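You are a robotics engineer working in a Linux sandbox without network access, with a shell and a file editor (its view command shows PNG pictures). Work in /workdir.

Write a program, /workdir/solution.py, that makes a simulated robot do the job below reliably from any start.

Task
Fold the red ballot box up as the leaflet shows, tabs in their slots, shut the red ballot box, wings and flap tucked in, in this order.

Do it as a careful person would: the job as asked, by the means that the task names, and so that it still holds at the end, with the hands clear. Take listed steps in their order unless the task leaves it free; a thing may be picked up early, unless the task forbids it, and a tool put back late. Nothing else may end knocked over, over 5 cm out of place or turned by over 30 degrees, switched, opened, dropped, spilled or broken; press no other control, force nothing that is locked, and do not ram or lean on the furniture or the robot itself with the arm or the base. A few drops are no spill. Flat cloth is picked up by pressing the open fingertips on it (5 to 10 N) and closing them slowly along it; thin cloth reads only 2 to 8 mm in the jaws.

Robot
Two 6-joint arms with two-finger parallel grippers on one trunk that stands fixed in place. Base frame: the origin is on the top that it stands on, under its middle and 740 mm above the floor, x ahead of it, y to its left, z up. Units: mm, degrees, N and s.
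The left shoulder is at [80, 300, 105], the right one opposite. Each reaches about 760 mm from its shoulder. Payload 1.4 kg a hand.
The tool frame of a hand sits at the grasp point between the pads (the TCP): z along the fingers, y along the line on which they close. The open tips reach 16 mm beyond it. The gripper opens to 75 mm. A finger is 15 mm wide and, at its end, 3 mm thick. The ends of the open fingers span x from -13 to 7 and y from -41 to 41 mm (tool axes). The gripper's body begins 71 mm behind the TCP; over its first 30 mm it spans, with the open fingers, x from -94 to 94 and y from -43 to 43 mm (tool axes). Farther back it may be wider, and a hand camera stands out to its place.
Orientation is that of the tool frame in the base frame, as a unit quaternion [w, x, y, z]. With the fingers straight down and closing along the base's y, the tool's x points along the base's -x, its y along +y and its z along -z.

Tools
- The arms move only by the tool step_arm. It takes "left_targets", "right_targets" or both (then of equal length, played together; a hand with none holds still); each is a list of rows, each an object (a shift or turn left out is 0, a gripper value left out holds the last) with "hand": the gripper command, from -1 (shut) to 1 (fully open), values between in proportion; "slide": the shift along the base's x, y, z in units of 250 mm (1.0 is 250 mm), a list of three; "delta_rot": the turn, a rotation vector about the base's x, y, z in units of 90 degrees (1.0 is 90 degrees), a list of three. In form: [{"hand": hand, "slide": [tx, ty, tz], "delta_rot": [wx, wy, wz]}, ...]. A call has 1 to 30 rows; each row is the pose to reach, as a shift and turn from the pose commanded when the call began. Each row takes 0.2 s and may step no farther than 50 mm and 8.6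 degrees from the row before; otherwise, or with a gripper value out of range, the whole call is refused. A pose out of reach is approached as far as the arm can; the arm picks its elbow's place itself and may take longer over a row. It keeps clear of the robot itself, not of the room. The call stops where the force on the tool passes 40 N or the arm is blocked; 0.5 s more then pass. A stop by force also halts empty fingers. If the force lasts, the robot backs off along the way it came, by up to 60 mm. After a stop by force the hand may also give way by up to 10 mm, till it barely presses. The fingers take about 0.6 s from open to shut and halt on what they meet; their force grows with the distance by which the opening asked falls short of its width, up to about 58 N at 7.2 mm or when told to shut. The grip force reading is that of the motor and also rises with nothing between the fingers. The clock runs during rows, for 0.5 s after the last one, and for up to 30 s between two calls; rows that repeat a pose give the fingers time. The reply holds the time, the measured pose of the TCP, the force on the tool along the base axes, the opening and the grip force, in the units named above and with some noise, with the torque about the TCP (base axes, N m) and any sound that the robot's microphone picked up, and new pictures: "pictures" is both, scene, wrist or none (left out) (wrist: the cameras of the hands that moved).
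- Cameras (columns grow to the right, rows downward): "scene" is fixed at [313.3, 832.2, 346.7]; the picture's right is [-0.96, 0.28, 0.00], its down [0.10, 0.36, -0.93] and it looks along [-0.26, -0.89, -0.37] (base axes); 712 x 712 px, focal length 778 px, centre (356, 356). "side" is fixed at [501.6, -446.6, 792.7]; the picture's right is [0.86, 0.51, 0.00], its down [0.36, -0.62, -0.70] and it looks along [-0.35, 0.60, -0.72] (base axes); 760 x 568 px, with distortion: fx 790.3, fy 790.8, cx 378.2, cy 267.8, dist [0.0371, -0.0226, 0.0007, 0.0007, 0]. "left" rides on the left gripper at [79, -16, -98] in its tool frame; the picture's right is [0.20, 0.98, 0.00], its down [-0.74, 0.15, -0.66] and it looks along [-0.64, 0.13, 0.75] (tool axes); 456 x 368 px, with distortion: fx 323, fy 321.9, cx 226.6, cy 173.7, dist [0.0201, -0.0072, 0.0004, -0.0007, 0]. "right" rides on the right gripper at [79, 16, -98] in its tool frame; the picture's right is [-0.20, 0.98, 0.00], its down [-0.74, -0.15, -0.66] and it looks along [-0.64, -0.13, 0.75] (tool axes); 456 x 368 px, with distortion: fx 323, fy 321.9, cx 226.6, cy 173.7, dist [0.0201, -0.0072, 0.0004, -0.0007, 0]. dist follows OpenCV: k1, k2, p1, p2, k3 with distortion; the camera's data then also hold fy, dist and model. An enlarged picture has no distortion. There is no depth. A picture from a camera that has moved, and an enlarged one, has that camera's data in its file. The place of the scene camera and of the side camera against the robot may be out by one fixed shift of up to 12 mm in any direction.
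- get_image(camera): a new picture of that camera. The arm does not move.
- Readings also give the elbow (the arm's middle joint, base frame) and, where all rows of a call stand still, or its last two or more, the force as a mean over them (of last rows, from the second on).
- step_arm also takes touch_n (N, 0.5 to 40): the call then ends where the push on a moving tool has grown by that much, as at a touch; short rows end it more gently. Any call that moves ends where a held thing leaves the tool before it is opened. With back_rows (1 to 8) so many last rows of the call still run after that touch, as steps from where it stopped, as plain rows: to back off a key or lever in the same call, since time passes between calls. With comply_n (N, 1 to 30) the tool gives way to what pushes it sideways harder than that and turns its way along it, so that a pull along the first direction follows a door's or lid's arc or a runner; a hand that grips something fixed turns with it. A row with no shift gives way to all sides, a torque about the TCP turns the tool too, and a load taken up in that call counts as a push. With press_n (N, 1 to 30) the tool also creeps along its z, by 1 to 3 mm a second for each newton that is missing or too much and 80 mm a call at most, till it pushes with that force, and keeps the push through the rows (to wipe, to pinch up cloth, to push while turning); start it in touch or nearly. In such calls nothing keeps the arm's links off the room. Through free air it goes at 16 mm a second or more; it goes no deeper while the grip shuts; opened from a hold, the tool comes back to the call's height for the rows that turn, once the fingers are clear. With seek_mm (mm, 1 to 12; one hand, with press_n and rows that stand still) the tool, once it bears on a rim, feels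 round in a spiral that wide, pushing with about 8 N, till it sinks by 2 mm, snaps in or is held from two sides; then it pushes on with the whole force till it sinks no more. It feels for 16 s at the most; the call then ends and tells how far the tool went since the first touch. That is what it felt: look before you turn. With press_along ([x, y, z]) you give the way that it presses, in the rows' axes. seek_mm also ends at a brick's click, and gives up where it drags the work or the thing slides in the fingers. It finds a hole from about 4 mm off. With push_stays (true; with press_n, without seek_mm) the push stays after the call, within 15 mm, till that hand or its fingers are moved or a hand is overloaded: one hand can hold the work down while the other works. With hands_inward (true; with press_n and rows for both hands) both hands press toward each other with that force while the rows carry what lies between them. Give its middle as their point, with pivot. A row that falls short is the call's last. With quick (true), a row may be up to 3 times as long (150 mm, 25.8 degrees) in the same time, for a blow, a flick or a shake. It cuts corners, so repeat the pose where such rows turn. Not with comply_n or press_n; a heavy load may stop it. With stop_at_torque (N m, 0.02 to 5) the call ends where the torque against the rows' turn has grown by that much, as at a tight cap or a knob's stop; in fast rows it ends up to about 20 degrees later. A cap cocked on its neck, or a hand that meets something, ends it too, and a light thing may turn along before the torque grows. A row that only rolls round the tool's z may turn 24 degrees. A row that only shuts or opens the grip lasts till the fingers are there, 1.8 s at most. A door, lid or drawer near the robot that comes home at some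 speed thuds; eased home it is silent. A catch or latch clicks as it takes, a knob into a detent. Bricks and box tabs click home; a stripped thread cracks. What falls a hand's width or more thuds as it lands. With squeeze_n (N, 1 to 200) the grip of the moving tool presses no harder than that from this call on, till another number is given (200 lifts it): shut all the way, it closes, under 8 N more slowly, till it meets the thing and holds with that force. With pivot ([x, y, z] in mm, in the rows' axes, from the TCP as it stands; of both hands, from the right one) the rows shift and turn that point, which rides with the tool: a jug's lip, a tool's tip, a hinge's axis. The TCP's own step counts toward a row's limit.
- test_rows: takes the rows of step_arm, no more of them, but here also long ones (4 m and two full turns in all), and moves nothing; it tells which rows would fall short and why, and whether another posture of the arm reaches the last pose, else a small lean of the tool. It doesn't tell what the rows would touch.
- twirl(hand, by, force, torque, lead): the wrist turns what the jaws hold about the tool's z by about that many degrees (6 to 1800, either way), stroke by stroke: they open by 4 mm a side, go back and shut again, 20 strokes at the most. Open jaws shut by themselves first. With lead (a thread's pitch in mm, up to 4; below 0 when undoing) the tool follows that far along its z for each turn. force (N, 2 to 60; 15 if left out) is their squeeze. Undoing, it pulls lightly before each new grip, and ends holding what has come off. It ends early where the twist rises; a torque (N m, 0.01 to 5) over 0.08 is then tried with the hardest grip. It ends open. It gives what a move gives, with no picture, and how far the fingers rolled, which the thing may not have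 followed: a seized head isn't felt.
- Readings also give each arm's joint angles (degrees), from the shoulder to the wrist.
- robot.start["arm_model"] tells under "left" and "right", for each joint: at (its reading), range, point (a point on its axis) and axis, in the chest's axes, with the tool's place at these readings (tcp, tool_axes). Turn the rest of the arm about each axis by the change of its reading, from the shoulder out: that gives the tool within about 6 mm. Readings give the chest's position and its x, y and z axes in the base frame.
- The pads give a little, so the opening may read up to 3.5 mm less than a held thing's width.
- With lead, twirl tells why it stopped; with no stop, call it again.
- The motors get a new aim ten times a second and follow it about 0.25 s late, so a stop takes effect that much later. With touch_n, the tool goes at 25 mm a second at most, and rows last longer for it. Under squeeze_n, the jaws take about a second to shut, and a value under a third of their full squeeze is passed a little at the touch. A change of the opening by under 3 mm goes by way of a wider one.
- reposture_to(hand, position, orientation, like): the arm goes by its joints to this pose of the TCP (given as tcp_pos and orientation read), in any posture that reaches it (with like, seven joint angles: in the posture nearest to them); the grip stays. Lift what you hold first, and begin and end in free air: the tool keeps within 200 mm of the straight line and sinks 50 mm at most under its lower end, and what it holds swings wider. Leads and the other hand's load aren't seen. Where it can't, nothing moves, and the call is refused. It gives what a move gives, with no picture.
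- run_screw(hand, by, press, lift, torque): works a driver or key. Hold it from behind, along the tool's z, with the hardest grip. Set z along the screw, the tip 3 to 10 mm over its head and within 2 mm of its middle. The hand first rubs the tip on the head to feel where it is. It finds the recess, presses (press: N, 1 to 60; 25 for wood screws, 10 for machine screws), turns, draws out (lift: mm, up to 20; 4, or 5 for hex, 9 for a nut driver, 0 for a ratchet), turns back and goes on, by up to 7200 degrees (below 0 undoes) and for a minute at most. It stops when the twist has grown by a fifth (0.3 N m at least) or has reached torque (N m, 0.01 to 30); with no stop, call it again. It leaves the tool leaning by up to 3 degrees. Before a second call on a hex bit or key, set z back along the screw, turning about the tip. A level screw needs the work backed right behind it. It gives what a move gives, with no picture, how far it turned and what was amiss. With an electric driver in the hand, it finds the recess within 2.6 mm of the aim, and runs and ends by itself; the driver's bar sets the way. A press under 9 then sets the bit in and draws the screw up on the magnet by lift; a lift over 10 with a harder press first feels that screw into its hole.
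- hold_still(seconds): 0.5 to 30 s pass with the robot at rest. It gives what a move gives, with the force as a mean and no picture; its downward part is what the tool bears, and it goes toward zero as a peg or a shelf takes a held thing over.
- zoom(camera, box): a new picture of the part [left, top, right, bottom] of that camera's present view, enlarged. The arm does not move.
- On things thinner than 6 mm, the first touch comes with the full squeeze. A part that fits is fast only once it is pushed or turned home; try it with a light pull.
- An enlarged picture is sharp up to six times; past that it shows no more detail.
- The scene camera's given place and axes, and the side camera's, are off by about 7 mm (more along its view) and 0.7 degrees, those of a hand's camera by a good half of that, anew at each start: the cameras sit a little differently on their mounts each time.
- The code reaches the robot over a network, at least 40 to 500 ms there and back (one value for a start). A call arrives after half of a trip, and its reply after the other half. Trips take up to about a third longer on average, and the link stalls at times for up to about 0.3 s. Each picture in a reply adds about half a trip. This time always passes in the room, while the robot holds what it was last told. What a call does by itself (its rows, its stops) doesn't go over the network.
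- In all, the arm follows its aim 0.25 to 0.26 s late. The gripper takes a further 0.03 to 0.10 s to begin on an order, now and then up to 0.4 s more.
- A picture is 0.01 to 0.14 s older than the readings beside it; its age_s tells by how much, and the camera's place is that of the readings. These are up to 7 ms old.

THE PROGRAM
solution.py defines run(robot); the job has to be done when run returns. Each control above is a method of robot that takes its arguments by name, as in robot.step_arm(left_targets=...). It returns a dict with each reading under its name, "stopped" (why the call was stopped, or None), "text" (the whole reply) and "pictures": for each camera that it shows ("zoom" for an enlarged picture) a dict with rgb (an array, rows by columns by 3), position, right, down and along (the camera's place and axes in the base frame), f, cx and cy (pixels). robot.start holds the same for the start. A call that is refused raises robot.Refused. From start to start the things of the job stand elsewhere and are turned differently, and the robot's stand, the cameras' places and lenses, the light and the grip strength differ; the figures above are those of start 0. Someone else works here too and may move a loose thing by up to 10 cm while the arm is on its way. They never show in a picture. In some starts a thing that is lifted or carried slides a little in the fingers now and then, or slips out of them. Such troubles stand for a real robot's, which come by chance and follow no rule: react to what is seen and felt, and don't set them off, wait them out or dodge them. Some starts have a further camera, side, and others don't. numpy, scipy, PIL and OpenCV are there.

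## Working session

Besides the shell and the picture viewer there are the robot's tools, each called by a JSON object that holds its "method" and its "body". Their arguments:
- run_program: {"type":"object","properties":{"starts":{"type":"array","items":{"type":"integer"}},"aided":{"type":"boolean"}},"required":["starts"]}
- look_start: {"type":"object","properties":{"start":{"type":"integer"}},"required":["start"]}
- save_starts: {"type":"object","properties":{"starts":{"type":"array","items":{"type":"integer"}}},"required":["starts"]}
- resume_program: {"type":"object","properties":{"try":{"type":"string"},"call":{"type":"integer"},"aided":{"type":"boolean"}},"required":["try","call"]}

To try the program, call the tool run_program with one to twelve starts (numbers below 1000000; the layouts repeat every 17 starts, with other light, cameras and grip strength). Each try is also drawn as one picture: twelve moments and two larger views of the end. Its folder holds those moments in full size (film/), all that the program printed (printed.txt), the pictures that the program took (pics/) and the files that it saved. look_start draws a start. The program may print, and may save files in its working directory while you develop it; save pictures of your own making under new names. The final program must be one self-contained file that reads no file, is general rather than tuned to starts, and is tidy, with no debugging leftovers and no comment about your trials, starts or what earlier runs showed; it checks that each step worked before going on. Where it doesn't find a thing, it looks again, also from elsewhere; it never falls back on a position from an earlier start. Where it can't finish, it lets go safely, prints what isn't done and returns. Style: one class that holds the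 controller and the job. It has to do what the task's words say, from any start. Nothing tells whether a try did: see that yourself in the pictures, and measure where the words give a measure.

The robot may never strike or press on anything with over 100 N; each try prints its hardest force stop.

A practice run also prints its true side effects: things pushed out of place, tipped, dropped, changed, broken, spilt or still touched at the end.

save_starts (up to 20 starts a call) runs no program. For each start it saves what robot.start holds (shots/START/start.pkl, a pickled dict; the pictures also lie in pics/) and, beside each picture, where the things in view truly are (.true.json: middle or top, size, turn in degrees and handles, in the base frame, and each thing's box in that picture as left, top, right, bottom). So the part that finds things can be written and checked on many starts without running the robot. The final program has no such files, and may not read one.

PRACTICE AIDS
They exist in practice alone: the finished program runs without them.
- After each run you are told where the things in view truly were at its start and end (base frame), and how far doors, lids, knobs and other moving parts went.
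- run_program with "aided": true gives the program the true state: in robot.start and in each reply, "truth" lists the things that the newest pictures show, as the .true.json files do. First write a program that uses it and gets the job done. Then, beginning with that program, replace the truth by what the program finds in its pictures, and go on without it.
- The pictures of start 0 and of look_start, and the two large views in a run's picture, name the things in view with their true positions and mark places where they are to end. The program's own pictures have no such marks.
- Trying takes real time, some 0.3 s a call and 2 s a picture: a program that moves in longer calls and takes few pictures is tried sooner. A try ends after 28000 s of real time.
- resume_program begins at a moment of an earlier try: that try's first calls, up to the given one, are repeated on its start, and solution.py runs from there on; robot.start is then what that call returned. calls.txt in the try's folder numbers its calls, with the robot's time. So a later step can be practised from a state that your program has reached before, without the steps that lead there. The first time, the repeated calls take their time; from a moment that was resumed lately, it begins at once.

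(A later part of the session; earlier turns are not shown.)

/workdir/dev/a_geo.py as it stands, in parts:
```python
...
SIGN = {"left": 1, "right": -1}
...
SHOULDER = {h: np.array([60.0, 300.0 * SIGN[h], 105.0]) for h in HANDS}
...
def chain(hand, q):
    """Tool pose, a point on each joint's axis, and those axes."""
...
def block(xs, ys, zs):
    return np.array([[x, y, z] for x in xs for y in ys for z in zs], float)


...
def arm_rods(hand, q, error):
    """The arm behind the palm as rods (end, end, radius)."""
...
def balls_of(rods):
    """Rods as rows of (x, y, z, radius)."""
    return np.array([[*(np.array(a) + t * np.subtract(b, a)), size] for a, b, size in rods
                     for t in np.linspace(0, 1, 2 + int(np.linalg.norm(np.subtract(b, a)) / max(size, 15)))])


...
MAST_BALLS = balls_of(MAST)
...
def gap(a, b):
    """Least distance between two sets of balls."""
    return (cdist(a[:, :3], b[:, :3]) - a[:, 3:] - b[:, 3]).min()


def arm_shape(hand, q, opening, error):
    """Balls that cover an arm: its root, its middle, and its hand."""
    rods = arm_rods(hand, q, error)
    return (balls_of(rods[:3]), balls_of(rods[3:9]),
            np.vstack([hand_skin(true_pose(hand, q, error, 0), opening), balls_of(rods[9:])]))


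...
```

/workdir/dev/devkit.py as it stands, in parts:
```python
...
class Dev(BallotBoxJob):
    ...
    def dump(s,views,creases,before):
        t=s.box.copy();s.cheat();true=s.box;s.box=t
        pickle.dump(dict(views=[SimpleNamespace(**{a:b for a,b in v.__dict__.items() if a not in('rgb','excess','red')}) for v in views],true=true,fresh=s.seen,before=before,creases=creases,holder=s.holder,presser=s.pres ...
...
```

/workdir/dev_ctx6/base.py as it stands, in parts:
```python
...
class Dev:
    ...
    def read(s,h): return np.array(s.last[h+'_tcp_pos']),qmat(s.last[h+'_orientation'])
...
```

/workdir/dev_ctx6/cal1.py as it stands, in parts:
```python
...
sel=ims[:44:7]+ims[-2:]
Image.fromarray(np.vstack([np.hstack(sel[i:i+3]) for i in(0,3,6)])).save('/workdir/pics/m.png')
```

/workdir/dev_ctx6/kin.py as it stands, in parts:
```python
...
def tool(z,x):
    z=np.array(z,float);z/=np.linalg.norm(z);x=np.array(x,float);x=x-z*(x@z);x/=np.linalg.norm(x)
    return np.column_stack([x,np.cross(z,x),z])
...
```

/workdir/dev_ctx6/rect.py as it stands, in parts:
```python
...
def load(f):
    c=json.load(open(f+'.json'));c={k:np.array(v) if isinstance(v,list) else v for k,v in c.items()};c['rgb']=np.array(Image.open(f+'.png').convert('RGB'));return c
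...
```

```bash
cd /workdir; sed -n 291,530p dev/d_job.py; cat dev/devkit.py; cat dev/exp.py dev/exp_full.py dev/off.py
```

```text
        ways = ([self.push_aim("back", a, wing, (122 * end, 186), r, angles, ["lid"])
                 for a, angles in ((self.angle("back") - 10, {}), (85, {}), (96, {"lid": 4, wing: 4}))]
                for back, slant, roll in product((20, 8, -4), (50, 65, 35), range(0, 360, 45))
                for r in [turn(x=-back) @ turn(y=end * slant) @ turn(z=roll) @ DOWN])
        way = self.roomiest(hand, ways, enough=18)
        self.travel(hand, way[0])
        self.follow(hand, way[1:], 4, 1)
        self.move(**{hand: [self.moved(a, (0, 0, 0)) for a in way[::-1]]})
        self.expect({"back": 85, "lid": -4})

    def roll_ways(self, end):
        outer, top, inner = (name + MARK[end] for name in ("outer", "top", "inner"))
        for slant, y in product((8, 16, 24, 0), (-14, -26, -2)):
            way = []
            for wall, roll, lean in ((self.angle(outer) - 14, 0, 38), (62, 10, 36), (82, 18, 32), (90, 38, 26), (90, 62, 22),
                                     (90, 86, 20), (90, 108, 16), (90, 130, 10), (90, 150, 3), (90, 166, 0), (90, 180, 0)):
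                angles = {outer: wall, top: roll / 2, inner: roll / 2}
                place, frame = self.spot(inner, (214 * end, y, -HALF), angles)
                r = turn(x=slant) @ turn(y=end * lean) @ axes((0, 0, -1), (0, -1, 0))
                grip = 70 if roll < 90 else (100.5 - end * place[0]) / cosd(lean)
                push = (MOMENT["inner"] / 50 * frame[:, 2] * min(1, (roll + 1) / 18) if roll < 90
                        else (-2.5 * end, 0, -2.4 * sind(roll)))
                way.append(self.aim(place, r, push, grip, (0, -end * np.sign(r[0, 1]) * grip / 2, 0), angles,
                                    touch=[*side_panels(end), "floor"]))
            yield [self.moved(way[0], (25 * end, 0, 0))] + way

    def roll_side(self, hand):
        """One finger rolls the inner wall over the ears, while the other backs the outer wall."""
        end = -SIGN[hand]
        self.hold_for(hand)
        way = self.roomiest(hand, self.roll_ways(end), enough=18)
        self.travel(hand, way[0])
        offset = self.follow(hand, way[1:5], 9, 0)
        self.follow(hand, way[5:-1], 2, 0, offset)
        self.seat_tabs(hand, end, way[-1])

    def seat_tabs(self, hand, end, last):
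        """Pinches the double wall, bears down and loosens the jaws, so that they drag the tabs into their slots."""
        upright, y = self.box_axes().T @ last.pose[1], self.to_box(last.pose[0])[1]

        def aim(grip, press=0, z=28):
            return self.aim((95 * end, y, z), upright, (0, 0, -press), grip)

        self.clicks = 0
        for loose in (10.2, 9.6, 10.6):
            self.move(hold=3, **{hand: aim(7)})
            self.move(5, hold=2, **{hand: aim(7, 30)})
            self.move(hold=2, **{hand: aim(loose, 30)})
            self.move(hold=1, **{hand: aim(15, z=22)})
            if self.clicks >= 2:
                break
        self.move(hold=1, **{hand: aim(30)})
        self.move(**{hand: aim(30, z=95)})
        self.expect(zip(side_panels(end), (90, 83, 97, 90, 90)))
        if self.clicks < 2:
            self.press(hand, self.roomiest(hand, self.top_ways(end), enough=18)[0])
            self.lift_off(hand)
        if self.clicks >= 2:
            self.seated.add(end)

    def top_ways(self, end):
        """Ways to press on the top of a side wall."""
        for lean, slant, side in product((0, 10), (0, 15, -15), (1, -1)):
            r = turn(x=slant) @ turn(y=end * lean) @ axes((0, 0, -1), (side, 0, 0))
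            yield [self.aim((94 * end, 0, 66), r, (0, 0, -15), 0, touch=side_panels(end))]

    def fold_side(self, hand):
        """Folds the end of the box on a hand's side."""
        end = -SIGN[hand]
        outer, top, inner, *ears = side_panels(end)
        for ear in ears:
            self.attain(f"the {ear[:-1]} is not folded in", [ear], lambda: self.angle(ear) > 77,
                        lambda: self.fold_ear(hand, ear.split()[0]))
        self.attain("a side wall is not raised", [outer], lambda: self.angle(outer) > 28, lambda: self.raise_side(hand))
        self.attain("the back wall is not upright", ["back"], lambda: self.angle("back") > 82.5, lambda: self.nudge_back(hand))
        self.attain("the tabs are not in their slots", [outer, top, inner],
                    lambda: end in self.seated and self.angle(outer) > 84, lambda: self.roll_side(hand), 1)

    # ------------------------------------------------------------ wings, flap and lid

    def wing_ways(self, end):
        """Ways in from the side of the upright lid; a stage is x and z on the lid, opening, wing's angle, force on it."""
        wing, upright = "wing" + MARK[end], {"lid": 90 - self.angle("back")}
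        origin, lid = self.spot("lid", (0, 0, 0), upright)
        stages = ((150, -28, 56, 0, 0), (120, -22, 56, 0, 0), (120, 14, 56, 20, 1.2), (110, 32, 56, 52, 2.4),
                  (88, 38, 56, 90, 3), (70, 34, 48, 116, 3), (59, 25, 34, 138, 2), (54, 12.5, 14, 161, 0),
                  (54, 22, 27, 161, 0), (54, 36, 41, 140, 0), (56, 50, 55, 120, 0), (62, 68, 74, 95, 0))
        for slant in (52, 60, 44):
            r = lid @ axes((-end * sind(slant), -cosd(slant), 0), (0, 1, 0))
            yield [self.aim(origin + lid @ (x * end, 160, z), r, lid @ (-end * sind(angle), 0, cosd(angle)) * force, grip,
                            (0, np.sign(r[:, 1] @ lid[:, 2]) * grip / 2, 0), {wing: angle, **upright}, touch=[wing, "lid"])
                   for x, z, grip, angle, force in stages]

    def fold_wing(self, hand):
        """Sweeps a wing round with one finger, pinches it toward the lid and lets it spring back."""
        end = -SIGN[hand]
        self.hold_for(hand, 225, 15, 13)
        way = self.roomiest(hand, self.wing_ways(end), enough=14)
        self.travel(hand, way[0])
        offset = self.follow(hand, way[1:7], 3, 2)
        self.follow(hand, way[7], 99, 0, offset)
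        self.move(6, **{hand: [self.moved(a, offset) for a in way[8:]]})
        self.move(**{hand: self.moved(way[-1], (75 * end, 0, 45))})
        self.expect({"wing" + MARK[end]: 90, "back": 89, "lid": -1})

    def pin_side(self, hand):
        """Presses the box down by the top of a side wall, leaning out of the lid's way."""
        end = -SIGN[hand]
        if self.presser == hand:
            return
        if self.holder:
            self.carry(self.stations((238, 0, -90 + 2 * SIGN[hand])))
            self.let_go()
        r = turn(y=end * 32) @ axes((0, 0, -1), (0, -1, 0))
        for x in (93.5, 91.5, 95.5):
            aim = self.aim((x * end, -5, 67), r, (0, 0, -22), 0)
            self.travel(hand, self.moved(aim, (0, 0, 25)))
            offset = self.follow(hand, self.moved(aim, (0, 0, 5)), 1.2, 3) - (0, 0, 3)
            for share in (0, 0.3, 1):
                self.move(8, hold=2, **{hand: self.moved(aim, offset, share)})
                if self.tip(hand)[2] < 58:
                    break
            else:
                self.presser = hand
                return self.look()
            self.lift_off(hand, (0, 0, 40))
            self.look()
        raise Unfinished("the box could not be held down")

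    def flap_ways(self, end):
        """Ways on which a hand grips the flap from above and bends it, with the lid leaning back."""
        lean, flap = self.angle("back") + self.angle("lid") - 90, self.angle("flap")
        stages = [(305, 40, lean, flap, 0), (250, 40, lean, flap, 0), (250, 0, lean, flap, 0), (250, 0, -8, 30, 2.5),
                  (250, 0, -15, 58, 3), (250, 0, -20, 84, 3), (250, 0, -20, 107, 3),
                  (250, 0, -16, 85, 1.5), (250, 0, -10, 58, 0), (250, 40, -10, 58, 0), (310, 40, -10, 58, 0)]
        for slant, x, side in product((30, 38, 22), (0, -25), (-1, 1)):
            way = []
            for y, grip, lean, angle, force in stages:
                angles = {"lid": 90 + lean - self.angle("back"), "flap": angle}
                place, frame = self.spot("flap", (end * (x - (y - 250) * sind(slant)), y, 0), angles)
                r = frame @ turn(x=max(0, -lean - angle - 3)) @ axes((end * sind(slant), -cosd(slant), 0), (side * end, 0, 0))
                way.append(self.aim(place, r, (0, force, -1), grip, angles=angles, touch=["flap"]))
            yield way

    def crease_flap(self, hand):
        self.pin_side(OTHER[hand])
        way = self.roomiest(hand, self.flap_ways(SIGN[hand]), enough=18)
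        self.travel(hand, way[0])
        offset = self.follow(hand, way[1], 2.5, 2)
        self.move(hold=4, **{hand: self.moved(way[2], offset)})
        self.follow(hand, way[3:7], 3, 2, offset, (0, 1, 0))
        self.move(hold=1, **{hand: [self.moved(a, offset, 1) for a in way[7:9]]})
        self.move(hold=3, **{hand: self.moved(way[9], offset)})
        self.move(**{hand: self.moved(way[10], offset)})
        self.expect({"flap": 55})

    def rise(self):
        """The lid's angle over the level."""
        return 180 - self.angle("back") - self.angle("lid")

    def lid_ways(self, end, y, stages):
        """Ways on which the rear finger takes the lid down.

        A stage gives the back wall's angle, the lid's rise, the flap's angle, the opening, and the push on lid and flap."""
        for slant, side in product((25, 35, 12), (1, -1)):
            way = []
            for back, rise, flap, grip, on_lid, on_flap in stages:
                angles = {"back": back, "lid": 180 - back - rise, "flap": flap}
                r = turn(x=np.clip(90 - rise, 0, 30)) @ turn(y=-end * slant) @ axes((0, 0, -1), (side, 0, 0))
                place, lid = self.spot("lid", (20 * end, y, -HALF), angles)
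                push = on_lid * lid[:, 2] + on_flap * self.spot("flap", (0, 0, 0), angles)[1][:, 2]
                corner = (-6 * np.sign(r[2, 0]), np.sign(r[1, 1]) * (grip / 2 if grip else -2), 0)
                way.append(self.aim(place, r, push, grip, corner, angles, touch=["lid", "flap", "front"]))
            yield [self.moved(way[0], (0, 0, 55))] + way

    def crease_lid(self, hand):
        """Takes the lid nearly down and lets it come back."""
        self.pin_side(OTHER[hand])
        back, first, flap = self.angle("back"), self.rise(), self.angle("flap")
        stages = [(back, first + 9, flap, 0, 0, 0)] + [(89, a, flap, 0, 2.4, 0) for a in (76, 54, 32, 10) if a < first]
        way = self.roomiest(hand, self.lid_ways(SIGN[hand], 212, stages), enough=18)
        self.travel(hand, way[0])
        self.move(**{hand: way[1]})
        self.follow(hand, way[2:], 2.5, 2, free=(0, 1, 1))
        self.move(12, **{hand: [self.moved(a, (0, 0, 8)) for a in way[:-4:-1]]})
        self.expect({"lid": sprung(80)})

    def shut_lid(self, hand):
        """The rear finger takes the lid down, while the front one bends the flap in behind the front wall."""
        self.pin_side(OTHER[hand])
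        flap = self.angle("flap")
        stages = [(self.angle("back"), self.rise() + 16, flap, 75, 0, 0), (89, 34, flap, 75, 1, 0), (88, 33, 76, 62, 0.5, 2),
                  (87, 33, 90, 50, 0.5, 3), (86, 33, 107, 38, 1.2, 3), (86, 27, 104, 38, 1.8, 3), (86, 21, 100, 38, 2, 3),
                  (86, 21, 98, 75, 2, 0), (86, 10, 92, 75, 2.8, 0), (86, -1, 86, 75, 4, 0)]
        way = self.roomiest(hand, self.lid_ways(SIGN[hand], 202, stages), enough=18)
        self.travel(hand, way[0])
        self.move(**{hand: way[1]})
        offset = np.zeros(3)
        for aim in way[2:]:
            offset = self.follow(hand, aim, 2.5, 2, offset, (0, 1, 1))
        self.lift_off(hand, (0, -25, 50))
        self.expect({"back": 85, "lid": 96, "flap": 82})

    # ------------------------------------------------------------ the job

    def attain(self, lack, creases, done, step, tries=3):
        """Repeats a step that moves some creases until a look shows it done."""
        for _ in range(tries):
            if done():
                return
            try:
                step()
            except Unfinished as trouble:
                print(f"Trouble: {trouble}.")
                self.withdraw()
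            self.look(creases)
        if not done():
            raise Unfinished(lack)

    def fold_up(self, first):
        self.attain("the front wall is not raised", ["front"], lambda: self.angle("front") > 55, lambda: self.raise_front(first))
        self.attain("the back wall is not raised", ["back", "front"], lambda: self.angle("back") > 60 , lambda: self.raise_back(first))
        for hand in (OTHER[first], first):
            if -SIGN[hand] not in self.seated:
                self.fold_side(hand)

    def shut(self, first):
        for hand in (first, OTHER[first]):
            wing = "wing" + MARK[-SIGN[hand]]
            self.attain("a wing is not folded in", [wing], lambda: self.angle(wing) > 83, lambda: self.fold_wing(hand))
        hand = OTHER[first]
        self.attain("the flap is not folded", ["flap"], lambda: self.angle("flap") > 42, lambda: self.crease_flap(hand))
        self.attain("the lid is not folded", ["lid"], lambda: self.rise() < 58, lambda: self.crease_lid(hand))
        self.attain("the lid is not shut", ["lid", "flap"], lambda: self.rise() < 4, lambda: self.shut_lid(hand))
        self.lift_off(first, (-20 * SIGN[first], 0, 40))
        self.look(["lid"])

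import pickle, base64, zlib, time, traceback
from PIL import Image
np.set_printoptions(precision=1, suppress=True, linewidth=200)
TN={'front wall':'front','back wall':'back','lid':'lid','tuck flap':'flap'}
for w,e in (('right','+'),('left','-')):
    TN.update({w+' front ear':'front ear'+e,w+' back ear':'back ear'+e,w+' outer wall':'outer'+e,w+' wall top':'top'+e,w+' inner wall':'inner'+e,w+' lid wing':'wing'+e})
def short(n): return {'front':'F','back':'B','lid':'L','flap':'P'}.get(n) or (''.join(w[0] for w in n.split())+n[-1])
def ints(v): return '['+','.join(f'{x:.0f}' for x in v)+']'
OFFLINE=False
class Dev(BallotBoxJob):
    def __init__(s,robot):
        s.n=0;s.truth={};s.t0=time.time();s.fresh=set();s.seen=set()
        if STATE_BLOB:
            s.__dict__.update(pickle.loads(zlib.decompress(base64.b64decode(STATE_BLOB))));s.robot=robot;s.t0=time.time();s.verbose=0;s.__dict__.setdefault('clicks',0);s.__dict__.setdefault('edge',np.inf);s.__dict__.setdefault('holder',None);s.__dict__.setdefault('presser',None);s.__dict__.setdefault('seated',set());s.__dict__.setdefault('unsure',set(HANDS))
        else: super().__init__(robot)
        s.note(robot.start)
    def note(s,r):
        if r.get('truth'): s.fresh=set()
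        for x in r.get('truth') or []:
            if x['name'].startswith('red ballot box'): s.truth[TN.get(x['name'][15:],x['name'][15:])]=x;s.fresh.add(TN.get(x['name'][15:],''));s.seen.add(TN.get(x['name'][15:],''))
    def call(s,control,**a):
        s.n+=1;r=super().call(control,**a);s.note(r)
        extra=[l for l in r['text'].split('\n') if not l.startswith(('chest','taken','t:','left_','right_')) and 'times;' not in l and 'joints allow' not in l]
        if extra: print('TEXT',s.n,extra)
        return r
    def drive(s,ways,*a,**k):
        for h,w in ways.items():
            for q,g in w:
                if joint_room(q)<1: print('LIMIT',s.n+1,h,ints(q));break
        return super().drive(ways,*a,**k)
    def true_state(s):
        t=s.truth;x=s.box.copy()
        for n in NAMES[1:]:
            if n in t: x[STATE[n]]=t[n]['now']
        x[:2]=t['']['centre'][:2];x[3]=t['']['yaw']
        if 'outer+' in s.fresh and 'outer-' in s.fresh:
            u=np.array(t['outer+']['pivot'])-t['outer-']['pivot'];x[3]=np.degrees(np.arctan2(u[1],u[0]))
        return x
    def gauge(s):
        "offset between my frame and the truth"
        t=s.true_state();s.dyaw=s.box[3]-t[3];s.dpos=s.box[:3]-turn(z=s.dyaw)@t[:3]
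    def cheat(s):
        t=s.true_state();t[:3]=turn(z=s.dyaw)@t[:3]+s.dpos;t[3]+=s.dyaw;s.box=t
    def show(s,tag,hands=HANDS):
        t=s.true_state() if s.truth else s.box
        a=' '.join(f"{short(n)}={t[STATE[n]]:.0f}"+('' if n in s.fresh else '?') for n in NAMES[1:] if abs(t[STATE[n]])>1.5 and not(n[:4]=='wing' and 85<t[STATE[n]]<93 and tag[0]==' ') and not(n=='front' and 88<t[STATE[n]]<92) and not(n[-1] in '+-' and n[:4]!='wing' and t[STATE['top'+n[-1]]]>79 and t[STATE['inner'+n[-1]]]>93 and tag!='seat'))
        b=s.truth.get('',{})
        print(f"{tag}#{s.n}",' '.join(f"{h[0].upper()}{ints(s.tip(h))}f{ints(s.force(h))}g{s.opening(h):.0f}" for h in hands),ints(b.get('centre',s.box[:2])),f"{t[3]:.0f}/{b.get('tilt',0)}",a if a!=getattr(s,'last_a',0) else '');s.last_a=a
    def keep(s,name,view,state=None,overlay=True):
        im=view.rgb.copy()
        if overlay:
            for u in silhouette(view,s.camera_pose(view),panel_frames(s.box if state is None else state))[2]: cv2.circle(im,tuple(np.round(u).astype(int).tolist()),1,(0,255,255),-1)
        Image.fromarray(im).save(f'v{s.n:03d}_{name}_{view.camera}.jpg',quality=88)
    def snap(s,name,*cams,overlay=False):
        for c in cams or s.fixed: s.keep(name,s.picture(c),overlay=overlay)
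    def check(s,name):
        d={k:v for k,v in s.__dict__.items() if k!='robot'};d['reading']={k:v for k,v in s.reading.items() if k!='pictures'}
        for k in('eye','fixed'): d[k]={c:SimpleNamespace(**{a:b for a,b in v.__dict__.items() if a not in('rgb','excess','red')}) for c,v in d[k].items()}
        pickle.dump(d,open(f'ck_{name}.pkl','wb'))
    def roomiest(s,hand,ways,other=None,*a,**k):
        t=time.time();w=super().roomiest(hand,ways,other,*a,**k);o=s.shape(OTHER[hand]) if other is None else other
        R=np.array([[3*joint_room(q),*s.rooms(hand,q,a.grip or 0,panel_frames(a.state),o,a.touch)] for a in w for q in [motor_angles(hand,a.pose,s.error[hand])]])
        r=turn(z=-w[-1].state[3])@w[-1].pose[1]
        if s.verbose or R.min()<(18 if OFFLINE else 10): print(' plan',hand,ints(R.min(0)),'z',ints(100*r[:,2]),'x',ints(100*r[:,0]),'q',ints(s.command(hand,w[-1])),f'{time.time()-t:.1f}s')
        return w
    def picture(s,cam):
        v=super().picture(cam);v.n=s.n;return v
    def dump(s,views,creases,before):
        t=s.box.copy();s.cheat();true=s.box;s.box=t
        pickle.dump(dict(views=[SimpleNamespace(**{a:b for a,b in v.__dict__.items() if a not in('rgb','excess','red')}) for v in views],true=true,fresh=s.seen,before=before,creases=creases,holder=s.holder,presser=s.presser,tilt=s.truth[''].get('tilt',0),error=s.error,mount=s.mount,seated=set(s.seated)),open(f'look_{s.n:03d}.pkl','wb'))
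    def look(s,creases=()):
        s.seen=set();before=s.box.copy();views=s.overlook()
        if OFFLINE: return
        s.dump(views,creases,before);s.cheat();s.fresh=s.seen;s.show('look',[h for h in(s.holder,s.presser) if h])
    def attain(s,lack,creases,done,step,tries=3):
        def st():
            s.check(f'{s.n:03d}');print('STEP',lack,creases,'t',s.reading['t'],'real',round(time.time()-s.t0));step()
        super().attain(lack,creases,done,st,tries)
    def follow(s,hand,*a,**k):
        o=super().follow(hand,*a,**k)
        if hand!=s.holder and not OFFLINE: s.show(f'  off{ints(o)}',[hand])
        return o
    verbose=0
    def trace(s,hand,aim,lack,offset):
        if s.verbose:
            if s.verbose>1: s.snap('t',s.cam)
            s.show(f' lack{ints(lack)}off{ints(offset)}',[hand])
    cam='side'
    def audit(s,hand,aims,tag=''):
        "clearances of aims: joints, root, mast, other arm, table, card"
        other=s.shape(OTHER[hand]);fr=panel_frames(s.box);g=s.grip[hand]
        for a in aims:
            g=g if a.grip is None else a.grip
            q=motor_angles(hand,a.pose,s.error[hand]);print(tag,ints(s.command(hand,a)),ints(s.rooms(hand,q,g,fr,other)))
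    def close(s,name,cam,point,mm=30):
        "zoomed picture round a point given in box axes"
        if cam in HANDS:
            p,r=s.pose(cam);place,look=s.mount[cam];e=s.error[cam];pose=(p+r@(place+e[12:15]),r@look@turn(*e[15:]));v=s.eye[cam]
        else: v=s.fixed[cam];pose=s.camera_pose(v)
        w=s.to_base(np.asarray(point,float));u=project(v,pose,w);h=v.size/v.size[0]*mm*v.focal[0]/np.linalg.norm(w-pose[0]);u=np.clip(u,h,v.size-h)
        r=s.call('zoom',camera=cam,box=[int(x) for x in(*(u-h),*(u+h))])
        im=(255*(r['pictures']['zoom']['rgb']/255.)**.6).astype(np.uint8);Image.fromarray(im).save(f'v{s.n:03d}_{name}_{cam}.jpg',quality=88)
    def point(s,hand,at):
        p,r=s.pose(hand);return s.to_box(p+r@at)
    def setup(s):
        print('found',s.find_blank(),s.box[:4])
        for h in HANDS: s.take_over(h,(s.sent[h][0]+[-20,0,10],s.sent[h][1]))
        fit=s.calibrate();print('share',np.round(fit.share,2).tolist(),'apex',fit.apex);print(s.box[:4],{k:v for k,v in s.error.items()})
        if s.truth: s.gauge();print('gauge',s.dpos,s.dyaw)
        s.first='right' if cosd(s.box[3])>0 else 'left';s.check('cal')
def run(robot):
    s=Dev(robot);R=np.random.default_rng(1);Z=np.zeros(18);out=[]
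    s.box[:2]=2000
    for h in HANDS: s.take_over(h,(s.sent[h][0]+[-20,0,10],s.sent[h][1]))
    for h in HANDS: s.travel(h,s.home[h])
    def test(h,Q,g,kind):
        p0,r0=s.sent[h]
        rows=[{"slide":((p-TIP*r[:,2]-p0+TIP*r0[:,2])/250).tolist(),"delta_rot":(turn_of(r@r0.T)/90).tolist(),"hand":g/37.5-1} for p,r in(chain(h,q)[0] for q in Q)]
        try: t=robot.test_rows(**{h+'_targets':rows})['text']
        except Exception as e: t='EXC'+str(e)
        out.append((kind,h,np.array(Q),g,s.joints(OTHER[h]),s.opening(OTHER[h]),t))
    for k in range(260):
        h=HANDS[k%2];g=(0,75,44)[k%3]
        q=np.array([R.uniform(10,65),R.uniform(-45,25),0,R.uniform(-25,70),R.uniform(35,145),R.uniform(-112,112)])
        if k%4<3: Q=[q+[0,0,j,0,0,0] for j in np.r_[90,110,120:174:2]]
        else: q[2]=R.uniform(115,150);q[3]=0;Q=[q*[1,1,0,1,1,1]+[0,0,90,0,0,0]]+[q+[0,0,0,j,0,0] for j in range(-10,88,4)]
        test(h,Q,g,'self')
    for oq,og in(([63,-20,145,20,85,0],0),([50,25,95,55,90,40],75),([45,15,100,30,55,-50],0),([70,-20,110,70,105,-95],75),([0,15,82,78,90,0],0)):
        s.travel('right',np.array(oq,float),og,hold=3);o=np.vstack(arm_shape('right',s.joints('right'),og,Z));n=0
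        while n<55:
            g=(0,75)[n%2];q=np.array([0,R.uniform(-25,50),R.uniform(50,130),R.uniform(-10,80),R.uniform(40,140),R.uniform(-112,112)])
            root,mid,tool=arm_shape('left',q,g,Z)
            if gap(tool,root)<40 or tool[:,2].min()<0: continue
            for j in range(10,125,4):
                a=np.vstack(arm_shape('left',q+[j,0,0,0,0,0],g,Z));d=gap(a,o),gap(a,MAST_BALLS)
                if min(d)<25: break
            if min(d)>=25 or (d[1]<d[0] and oq[0]): continue
            n+=1;test('left',[q]+[q+[j+t,0,0,0,0,0] for t in np.r_[-25,-14:13]],g,'other')
    pickle.dump(out,open('tests.pkl','wb'));print(len(out),time.time()-s.t0,out[0][-1][:900])
def run(robot):
    s=Dev(robot)
    try:
        if not STATE_BLOB: s.setup()
        if OFFLINE: s.first='right' if cosd(s.box[3])>0 else 'left'
        s.fold_up(s.first);s.shut(s.first);print('DONE t',s.reading['t'],'real',round(time.time()-s.t0))
    except Unfinished as e: print('UNFINISHED',e,'t',s.reading['t'],'real',round(time.time()-s.t0))
    if not OFFLINE: print('.\n'*70)
"offline run of the built solution.py on an ideal robot (needs a checkpoint blob); args: layout [edge]"
import sys,numpy as np
G={};exec(open('/workdir/solution.py').read(),G)
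from scipy.spatial.transform import Rotation
D=G['Dev'];G['OFFLINE']=True
L=[(216,196,118),(133,-30,78),(182,-31,110),(138,46,86),(127,11,-83),(218,98,114),(186,63,111),(189,48,68),(216,-7,73),(214,124,72),(173,-49,54),(186,17,80),(155,-46,103),(164,-16,77),(164,55,109),(158,-35,79),(167,83,89)]
def call(s,control,**a):
    s.n+=1;r=dict(s.reading);r.update(text='',stopped=None);s.clicks=2
    if control=='step_arm': r['t']+=.5+.2*len(list(a.values())[0])
    for h in G['HANDS']:
        p,R=s.sent[h]
        if getattr(s,'want',{}).get(h) is not None:
            pose,load=s.want[h];q=G['motor_angles'](h,pose,s.error[h])+G['FLEX']*G['torques'](h,G['motor_angles'](h,pose,s.error[h]),*load);p,R=G['chain'](h,q)[0]
        r[h+'_tcp_pos']=p-16*R[:,2];r[h+'_orientation']=np.roll(Rotation.from_matrix(R).as_quat(),1);r[h+'_gripper_width']=max(s.grip[h],2.5)
    s.reading=r;return r
D.call=call;D.force=lambda s,h:np.array([0,0,9.]);D.close=D.snap=D.show=D.picture=D.cheat=D.check=lambda *a,**k:None
old,oldt,oldi=D.move,D.travel,D.__init__
def move(s,*a,**k):
    s.want=getattr(s,'want',{})
    for h in G['HANDS']:
        if h in k: w=k[h][-1] if isinstance(k[h],list) else k[h];s.want[h]=(w.pose,w.load)
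    old(s,*a,**k)
def travel(s,h,*a,**k):
    s.want=getattr(s,'want',{});s.want[h]=None;oldt(s,h,*a,**k)
def init(s,r):
    oldi(s,r)
    if len(sys.argv)>1: s.box[[0,1,3]]=L[int(sys.argv[1])];s.error={k:0*v for k,v in s.error.items()}
D.move=move;D.travel=travel;D.__init__=init
def edge(s): s.edge=float(sys.argv[2]) if len(sys.argv)>2 else 300
D.find_table_edge=edge
class R: start={}
G['run'](R())
```

```bash
cd /workdir; cat /tmp/lib.py; python3 - <<'E'
import pickle,collections,re
T=pickle.load(open('runs/056_start11/tests.pkl','rb'))
c=collections.Counter()
ex={}
for t in T:
    k=(t[0],re.sub(r'[-\d.]+','N',t[-1])[:260]);c[k]+=1;ex[k]=t[-1]
for k,v in c.most_common(14): print(v,k[0],ex[k][:420]);print()
E
```

```text
import numpy as np
G={};exec(open('/workdir/solution.py').read(),G);globals().update(G)
class R: start={}
s=G['Dev'](R());s.home={h:np.array([0,15,82,78,90,0.]) for h in HANDS}
def rep(hand,way,other=None):
    o=MAST_BALLS if other is None else other
    Q=np.array([motor_angles(hand,a.pose,s.error[hand]) for a in way]);J=np.minimum(Q-LOW,HIGH-Q).min(0)
    Rr=np.array([s.rooms(hand,q,a.grip or 0,panel_frames(a.state),o,a.touch) for a,q in zip(way,Q)]).min(0)
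    return f"room {s.room(hand,way,o):.0f} J{ints(J)} R{ints(Rr)}"
104 self every row is in reach

53 other every row is in reach

21 other left hand would fall short: row 22, 23, 24, 25, 26, 27, 28, 29 (row 22: the arm would meet the other arm; short by 6.0 mm and 1.0 degrees; no clear posture reaches the last pose from here; it does with the tool turned by [-17.0, 17.0, -18.0] degrees about the base axes)

17 other left hand would fall short: row 21, 22, 23, 24, 25, 26, 27, 28, 29 (row 21: the arm would meet the other arm; short by 10.0 mm and 1.0 degrees; no clear posture reaches the last pose from here)

13 other left hand would fall short: row 8, 22, 23, 24, 25, 26, 27, 28, 29 (row 8: the arm would meet the other arm; short by 6.0 mm and 225.0 degrees; no clear posture reaches the last pose from here; it does with the tool turned by [9.0, 26.0, -12.0] degrees about the base axes)

11 other left hand would fall short: row 24, 25, 26, 27, 28, 29 (row 24: the arm would meet the other arm; short by 3.0 mm and 0.0 degrees; no clear posture reaches the last pose from here; it does with the tool turned by [-24.0, -7.0, 17.0] degrees about the base axes)

10 other left hand would fall short: row 20, 21, 22, 23, 24, 25, 26, 27, 28, 29 (row 20: the arm would meet the other arm; short by 11.0 mm and 1.0 degrees; no clear posture reaches the last pose from here)

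10 other left hand would fall short: row 23, 24, 25, 26, 27, 28, 29 (row 23: the arm would meet the other arm; short by 4.0 mm and 1.0 degrees; no clear posture reaches the last pose from here; it does with the tool turned by [-25.0, 12.0, -11.0] degrees about the base axes)

10 other left hand would fall short: row 23, 24, 25, 26, 27, 28, 29 (row 23: the arm would meet the other arm; short by 4.0 mm and 0.0 degrees; no clear posture reaches the last pose from here)

9 other left hand would fall short: row 29 (row 29: the arm would meet the other arm; short by 5.0 mm and 1.0 degrees; no clear posture reaches the last pose from here; it does with the tool turned by [5.0, 12.0, -8.0] degrees about the base axes)

8 other left hand would fall short: row 22, 23, 24, 25, 26, 27, 28, 29 (row 22: the arm would meet the other arm; short by 8.0 mm and 1.0 degrees; no clear posture reaches the last pose from here)

8 other left hand would fall short: row 25, 26, 27, 28, 29 (row 25: the arm would meet the other arm; short by 6.0 mm and 1.0 degrees; no clear posture reaches the last pose from here; it does with the tool turned by [-12.0, 9.0, 0.0] degrees about the base axes)

7 self left hand would fall short: row 28, 29 (row 28: the arm would meet the robot's body; short by 11.0 mm and 2.0 degrees; no clear posture reaches the last pose from here; it does with the tool turned by [-9.0, 11.0, 3.0] degrees about the base axes)

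7 other left hand would fall short: row 24, 25, 26, 27, 28, 29 (row 24: the arm would meet the other arm; short by 10.0 mm and 1.0 degrees; no clear posture reaches the last pose from here)
```

```bash
cd /workdir; cat > /tmp/t1.py <<'E'
import pickle,collections,re,numpy as np
G={};exec(open('dev/a_geo.py').read(),G);globals().update(G)
np.set_printoptions(precision=0,suppress=True,linewidth=200)
T=pickle.load(open('runs/056_start11/tests.pkl','rb'))
Z=np.zeros(18)
c=collections.Counter()
D=[]
for kind,h,Q,g,oq,og,t in T:
    m=re.search(r'fall short: row ([\d, ]+) \(row (\d+): ([^;]*)',t)
    if not m: c[kind,'free']+=1;D.append((kind,h,Q,g,oq,og,None,'free'));continue
    rows=[int(x) for x in m[1].split(',')]
    # first of the trailing run
    k=len(rows)-1
    while k>0 and rows[k-1]==rows[k]-1:k-=1
    c[kind,m[3],k==0]+=1
    D.append((kind,h,Q,g,oq,og,rows[k]-1 if rows[-1]==len(Q) else None,m[3]))
print(c)
pickle.dump(D,open('/tmp/D.pkl','wb'))
def selfgaps(h,q,g):
    rods=arm_rods(h,q,Z);root,mid,tool=arm_shape(h,q,g,Z)
    return [gap(tool,root),gap(balls_of(rods[6:9]),balls_of(rods[:2])),gap(balls_of(rods[7:9]),balls_of(rods[2:3])),gap(np.vstack([mid,tool]),MAST_BALLS),gap(tool,balls_of(rods[3:6])),tool[:,2].min()]
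n=0
for kind,h,Q,g,oq,og,k,why in D:
    if kind=='self' and k is not None:
        n+=1
        if n<70: print(h[0],why[-12:],Q[k],g,np.array(selfgaps(h,Q[k],g)))
E
python3 /tmp/t1.py
```

```text
Counter({('other', 'the arm would meet the other arm', True): 186, ('self', "the arm would meet the robot's body", True): 138, ('self', 'free'): 104, ('other', 'free'): 53, ('other', "the arm would meet the robot's body", True): 27, ('self', 'joint 4 at its end (1 is at the shoulder)', True): 10, ('self', 'joint 4 at its end (1 is at the shoulder)', False): 8, ('other', 'joint 4 at its end (1 is at the shoulder)', False): 3, ('other', 'the arm would meet the other arm', False): 2, ('other', 'joint 4 at its end (1 is at the shoulder)', True): 1, ('other', 'the arm is stretched', False): 1, ('other', 'joint 6 at its end (1 is at the shoulder)', True): 1, ('other', "the arm can't take that pose from this posture", False): 1})
r robot's body [ 35. -36. 141.  70.  57. -53.] 0 [-20.  83.  80. 157.   4.  60.]
l robot's body [ 25. -11. 142.  68. 141.  50.] 75 [-18.  82.  79. 206.   4.  24.]
l robot's body [ 16.  -1. 158.  49. 102.  93.] 0 [  8.  29.  32. 141.   4. -72.]
r robot's body [ 12.  -8. 145.  86.  42.  32.] 75 [ -9.  57.  52. 118.   4.  74.]
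l robot's body [ 43. -27. 138.  55.  91.   2.] 44 [ -9. 113. 111. 175.   4.  47.]
r robot's body [ 51. -35. 158.  53. 110.  64.] 0 [-10.  25.  28. 114.   4. -24.]
r he shoulder) [  57.   16.  138.   62.   65. -110.] 44 [ 64. 107. 103.  64.   4. -66.]
l robot's body [ 50.  13. 160.   2.  59.  31.] 0 [ 58.  62.  61.  83.   4. -97.]
r robot's body [ 54.  22. 172. -11.  88.  88.] 75 [  33.   10.   14.   60.    4. -160.]
l robot's body [ 56. -41. 140.  53.  53. -28.] 75 [-14. 106. 104.  81.   4.  86.]
r robot's body [ 50.   1. 143.  38. 130.  30.] 75 [ 41. 109. 111. 164.   4. -45.]
l robot's body [ 17. -19. 164.  15. 108. -10.] 75 [ -9.  43.  45. 236.   4. -73.]
r robot's body [ 42.  14. 128.  78.  75. -12.] 44 [ -5. 134. 117. 133.   4.  23.]
r robot's body [ 42.  23. 154.  49. 122.  58.] 75 [  0.  48.  51. 164.   4. -83.]
l robot's body [ 43.  19. 162.  41.  90. -95.] 44 [ -37.   21.   24.  165.    4. -102.]
l robot's body [ 32. -29. 154.  55.  78. 106.] 0 [  2.  41.  44. 123.   4.  -1.]
r robot's body [ 44.   4. 148.  38.  69. -23.] 75 [ -8.  89.  92.  96.   4. -74.]
l robot's body [ 21.  24. 154.  47.  75.  32.] 44 [-18.  50.  53. 145.   4. -68.]
r robot's body [ 31. -18. 160.  23.  37.  -1.] 0 [-9. 53. 56. 94.  4.  8.]
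l robot's body [ 63. -25. 152.  46.  84. -65.] 75 [ 26.  60.  63. 102.   4. -19.]
l robot's body [ 43.  11. 162.  35.  75.  58.] 0 [ -3.  28.  31.  93.   4. -77.]
l robot's body [ 14.  22. 150.  26. 120.   7.] 75 [ -12.   94.   95.  240.    4. -115.]
l robot's body [ 40. -13. 144.  66. 140.  66.] 44 [ 20.  75.  74. 171.   4.  23.]
r robot's body [ 47.  14. 140.  64.  37. -86.] 0 [37. 94. 91. 85.  4. -9.]
l robot's body [ 30. -38. 166.  32.  64. -53.] 75 [ 22.  14.  17. 125.   4. -41.]
l robot's body [ 27. -43. 158.  53.  42. -91.] 44 [  5.  24.  27. 134.   4.  16.]
r robot's body [ 63.   8. 127.  86.  50. -25.] 0 [-13. 132. 110.  57.   4.  72.]
l robot's body [ 44. -43. 164.  52. 122.  93.] 0 [ -7.  -1.   1. 111.   4. -31.]
r he shoulder) [ 47.   4. 149.  50.  38. -97.] 75 [ 52.  70.  73.  78.   4. -42.]
l robot's body [ 46.  21. 170.   8. 118. -97.] 44 [  -3.   19.   22.  159.    4. -117.]
r robot's body [ 19. -26. 156.  27.  96.  -0.] 0 [ -0.  65.  69. 225.   4. -25.]
l robot's body [ 33.  -5. 140.  67.  85.  76.] 75 [ 15.  92.  88. 102.   4.  -8.]
l he shoulder) [  62.    0.  158.   31.   42. -100.] 0 [ 53.  52.  55.  48.   4. -69.]
r robot's body [ 22. -35. 134.  68.  35. -30.] 75 [ -9. 116. 108. 132.   4. 115.]
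r robot's body [ 25.  -5. 144.  62.  64. -49.] 0 [-16.  79.  79. 169.   4.  -5.]
l robot's body [ 51. -36. 166.  52. 126. -72.] 75 [ -9. -10.  -7. 164.   4.   2.]
r robot's body [ 56.  12. 140.  63. 108. -76.] 0 [ 51.  96.  93. 136.   4. -14.]
l robot's body [ 34. -14. 162.  35.  77.  39.] 75 [  7.  28.  31. 126.   4. -64.]
r robot's body [ 21. -20. 149.  62.  82. -85.] 44 [ 13.  57.  59. 191.   4. -14.]
l robot's body [ 48.  13. 170.   9. 139.  70.] 0 [   4.   19.   22.  153.    4. -108.]
r robot's body [ 64. -31. 162.  20.  77.  26.] 75 [ 28.  47.  50.  49.   4. -37.]
l robot's body [ 24. -38. 170.  20. 105. -26.] 44 [  2.  12.  15. 225.   4. -53.]
l robot's body [ 26.  21. 144.  66. 106. -50.] 75 [ -9.  74.  73. 198.   4. -44.]
r robot's body [ 33.  19. 142.  56.  59. -75.] 75 [ 33.  94.  93. 124.   4. -80.]
l robot's body [ 60. -34. 144.  47.  69. -31.] 44 [-12.  95.  97.  89.   4.  44.]
r robot's body [ 52.   5. 162.  44. 124. -51.] 44 [ -1.  17.  20. 141.   4. -37.]
l robot's body [ 44.  11. 154.  59. 135.  90.] 0 [ -0.  36.  39. 162.   4. -30.]
l robot's body [ 11. -25. 158.  49.  37. -75.] 44 [  6.  29.  32. 148.   4.  -8.]
l robot's body [ 41.   9. 152.  63. 131. -82.] 75 [ -2.  41.  44. 178.   4. -26.]
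r robot's body [ 54.   2. 141.  74.  38. -74.] 44 [-14.  80.  76.  73.   4.  20.]
r robot's body [ 15. -19. 172.   6. 114. -40.] 75 [ 29.  10.  14. 234.   4. -83.]
l robot's body [ 48.  -7. 142.  59. 116. -21.] 44 [  5.  90.  89. 169.   4.  13.]
r robot's body [ 37. -12. 134.  66.  50. -17.] 0 [ -3. 120. 112. 119.   4.  69.]
l robot's body [ 34.  -3. 162.  22.  81.  42.] 75 [ 27.  44.  47. 113.   4. -91.]
r robot's body [ 28.  -3. 148.  44.  49. -39.] 44 [ -4.  81.  84. 128.   4. -37.]
l he shoulder) [ 62.  23. 120.  69.  40.  73.] 0 [138. 174. 148. -12.   4.  22.]
r robot's body [ 61.  18. 135.  78. 109.  49.] 75 [  3. 103.  93. 107.   4. -11.]
r robot's body [ 52. -33. 150.  53.  68.  30.] 0 [ 10.  61.  64. 109.   4.  29.]
r robot's body [ 14. -39. 133.  86.  92. -83.] 44 [  7. 106.  91. 237.   4.  96.]
r robot's body [ 31. -10. 144.  63.  61.  51.] 75 [11. 77. 77. 93.  4. 34.]
l robot's body [ 37.  10. 172.   9.  95. -30.] 44 [ -19.   10.   13.  167.    4. -126.]
r robot's body [ 58.  19. 144.  54. 143.  52.] 0 [  4.  87.  88. 120.   4. -17.]
l robot's body [ 59. -26. 136.  69.  78.  -1.] 75 [-12. 107. 101.  97.   4.  53.]
r robot's body [ 62. -29. 138.  74.  73. -93.] 75 [ 9. 95. 89. 96.  4. 50.]
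l robot's body [ 30.  -6. 154.  61. 130.  94.] 44 [  1.  34.  37. 157.   4. -37.]
r he shoulder) [ 61.  -4. 166.  23.  39. -89.] 0 [ 32.  26.  29.  59.   4. -74.]
l robot's body [ 39.  15. 168.  16.  35. -64.] 75 [  -2.   24.   27.  103.    4. -110.]
r robot's body [ 52. -34. 144.  62.  66.  24.] 44 [11. 77. 77. 95.  4. 48.]
l robot's body [ 22.  -3. 152.  25.  84.  18.] 0 [ 26.  86.  88. 169.   4. -68.]
```

```bash
cd /workdir; cat > /tmp/t2.py <<'E'
import pickle,numpy as np
import matplotlib; matplotlib.use('Agg')
import matplotlib.pyplot as plt
G={};exec(open('dev/a_geo.py').read(),G);globals().update(G)
D=pickle.load(open('/tmp/D.pkl','rb'));Z=np.zeros(18)
f,ax=plt.subplots(2,2,figsize=(14,11));ax=ax.ravel()
for kind,h,Q,g,oq,og,k,why in D:
    if k is None or 'body' not in why: continue
    q=(Q[k]+Q[k-1])/2;(p,r),pts,l=chain(h,q);m=np.array([1,SIGN[h],1]);root,mid,tool=arm_shape(h,q,g,Z);d=gap(tool,root)
    L=np.array([pts[3],pts[4],p-16*r[:,2]])*m
    c='r' if d>22 else 'b' if d<0 else 'g'
    ax[0].plot(L[:,0],L[:,1],c+'-',lw=.5);ax[0].plot(*L[-1,:2],c+'o',ms=3)
    ax[1].plot(L[:,1],L[:,2],c+'-',lw=.5);ax[1].plot(*L[-1,1:],c+'o',ms=3)
    ax[2].plot(L[:,0],L[:,2],c+'-',lw=.5);ax[2].plot(*L[-1,::2],c+'o',ms=3)
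    if kind=='self': ax[3].plot(q[0],d,c+'o')
for a in ax[:3]: a.set_aspect('equal');a.grid()
plt.tight_layout();plt.savefig('pics/m.png',dpi=80)
E
python3 /tmp/t2.py
```

```text
Traceback (most recent call last):
  File "/tmp/t2.py", line 2, in <module>
    import matplotlib; matplotlib.use('Agg')
    ^^^^^^^^^^^^^^^^^
ModuleNotFoundError: No module named 'matplotlib'
```

View /workdir/pics/m.png

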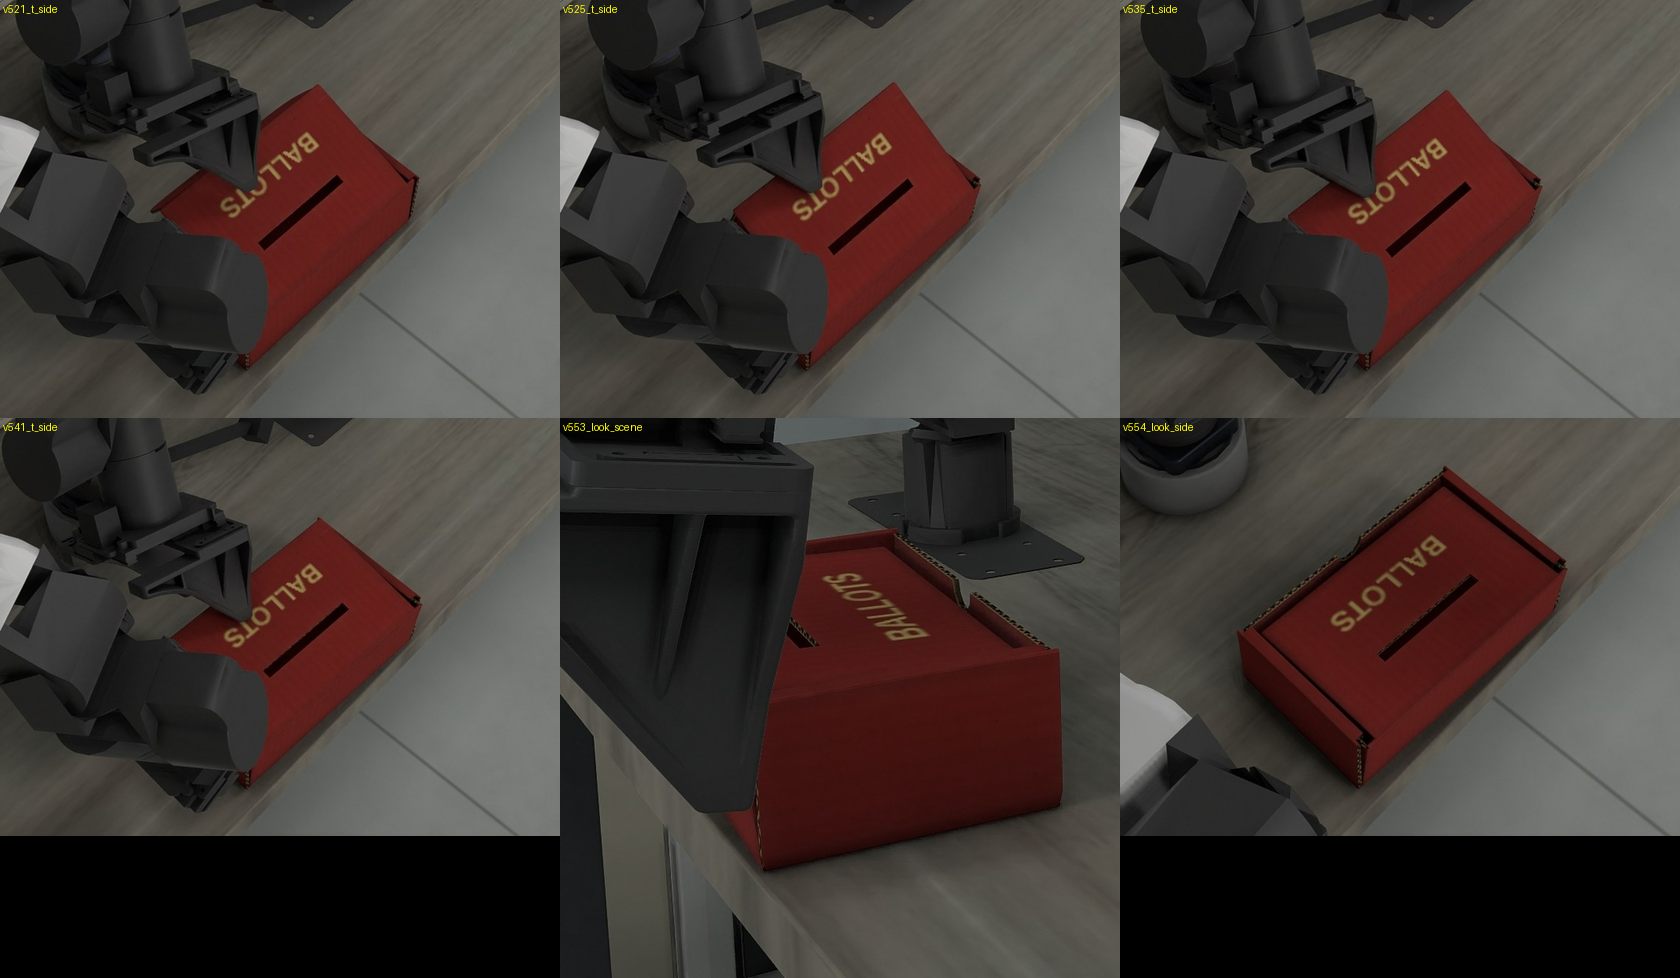

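```bash
cd /workdir; cat > /tmp/t3.py <<'E'
import pickle,numpy as np
G={};exec(open('dev/a_geo.py').read(),G);globals().update(G)
np.set_printoptions(precision=0,suppress=True,linewidth=200)
D=pickle.load(open('/tmp/D.pkl','rb'));Z=np.zeros(18)
FREE=[];BAD=[]
for kind,h,Q,g,oq,og,k,why in D:
    if why=='free': FREE+=[(q,g) for q in Q[-3:]]
    elif k is not None and 'body' in why and k>2: FREE+=[(q,g) for q in Q[k-2:k]];BAD.append((Q[k],g))
def fr(S):
    C=[chain('left',q) for q,g in S]
    return np.array([c[0][0] for c in C]),np.array([c[0][1] for c in C]),np.array([c[1] for c in C]),np.array([c[2] for c in C])
F,B=fr(FREE),fr(BAD);print(len(FREE),len(BAD))
TP=block(range(-100,101,10),range(-50,51,10),range(-220,1,10))
def seg(P,a,b):
    u=b-a;t=np.clip(((P-a)*u).sum(-1)/(u*u).sum(-1),0,1);return np.linalg.norm(P-a-t[...,None]*u,axis=-1)
S=SHOULDER['left']
def bodies(X):
    p,r,pts,l=X;n=len(p);c=lambda v:np.tile(np.array(v,float),(n,1))
    o={f'base{z0}_{z1}':(c([60,300,z0]),c([60,300,z1])) for z0,z1 in((-100,105),(20,60),(40,105),(0,30),(60,61),(100,101))}
    o['upper']=(pts[:,1],pts[:,2]);o['sh']=(pts[:,1]-30*l[:,1],pts[:,1]+30*l[:,1])
    o['mast']=(c([0,0,0]),c([0,0,100]));o['mast2']=(c([0,0,80]),c([-170,0,650]));o['mast3']=(c([0,0,0]),c([0,0,700]))
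    for x in(0,30,60):
        for z in (0,20,60,105): o[f'bar{x}_{z}']=(c([x,300,z]),c([x,-300,z]))
    return o
def dist(X,b):
    P=np.einsum('nij,mj->nmi',X[1],TP)+X[0][:,None];return seg(P,b[0][:,None],b[1][:,None]).astype('f4')
bF,bB=bodies(F),bodies(B);M={}
for n in bF:
    t=np.sort(dist(F,bF[n]),0)[1];M[n]=(t,dist(B,bB[n])<t+3)
left=np.ones(len(BAD),bool)
for it in range(12):
    n,i=max(((n,M[n][1][left].sum(0).argmax()) for n in M),key=lambda a:M[a[0]][1][left,a[1]].sum())
    print(n,TP[i],M[n][0][i],M[n][1][left,i].sum(),M[n][1][:,i].sum());left&=~M[n][1][:,i]
print(left.sum())
E
python3 /tmp/t3.py
```

```text
801 165
upper [  70.  -20. -130.] 64.40518 26 26
base60_61 [-30.  10. -70.] 105.13277 17 17
base100_101 [-40.   0. -70.] 126.75693 10 18
bar0_60 [ -90.  -40. -170.] 83.4583 9 10
mast2 [-60.   0. -60.] 71.631996 8 8
bar60_105 [ -30.   20. -160.] 69.50803 8 11
base20_60 [ 50. -50. -80.] 56.590164 6 8
base40_105 [ 100.  -10. -120.] 58.208187 6 14
base100_101 [-70.   0. -60.] 130.60075 5 10
mast2 [ -50.   30. -180.] 60.128628 5 6
bar0_20 [ -40.   10. -190.] 124.498955 5 6
bar0_60 [ 80.  40. -70.] 31.103224 5 7
55
```

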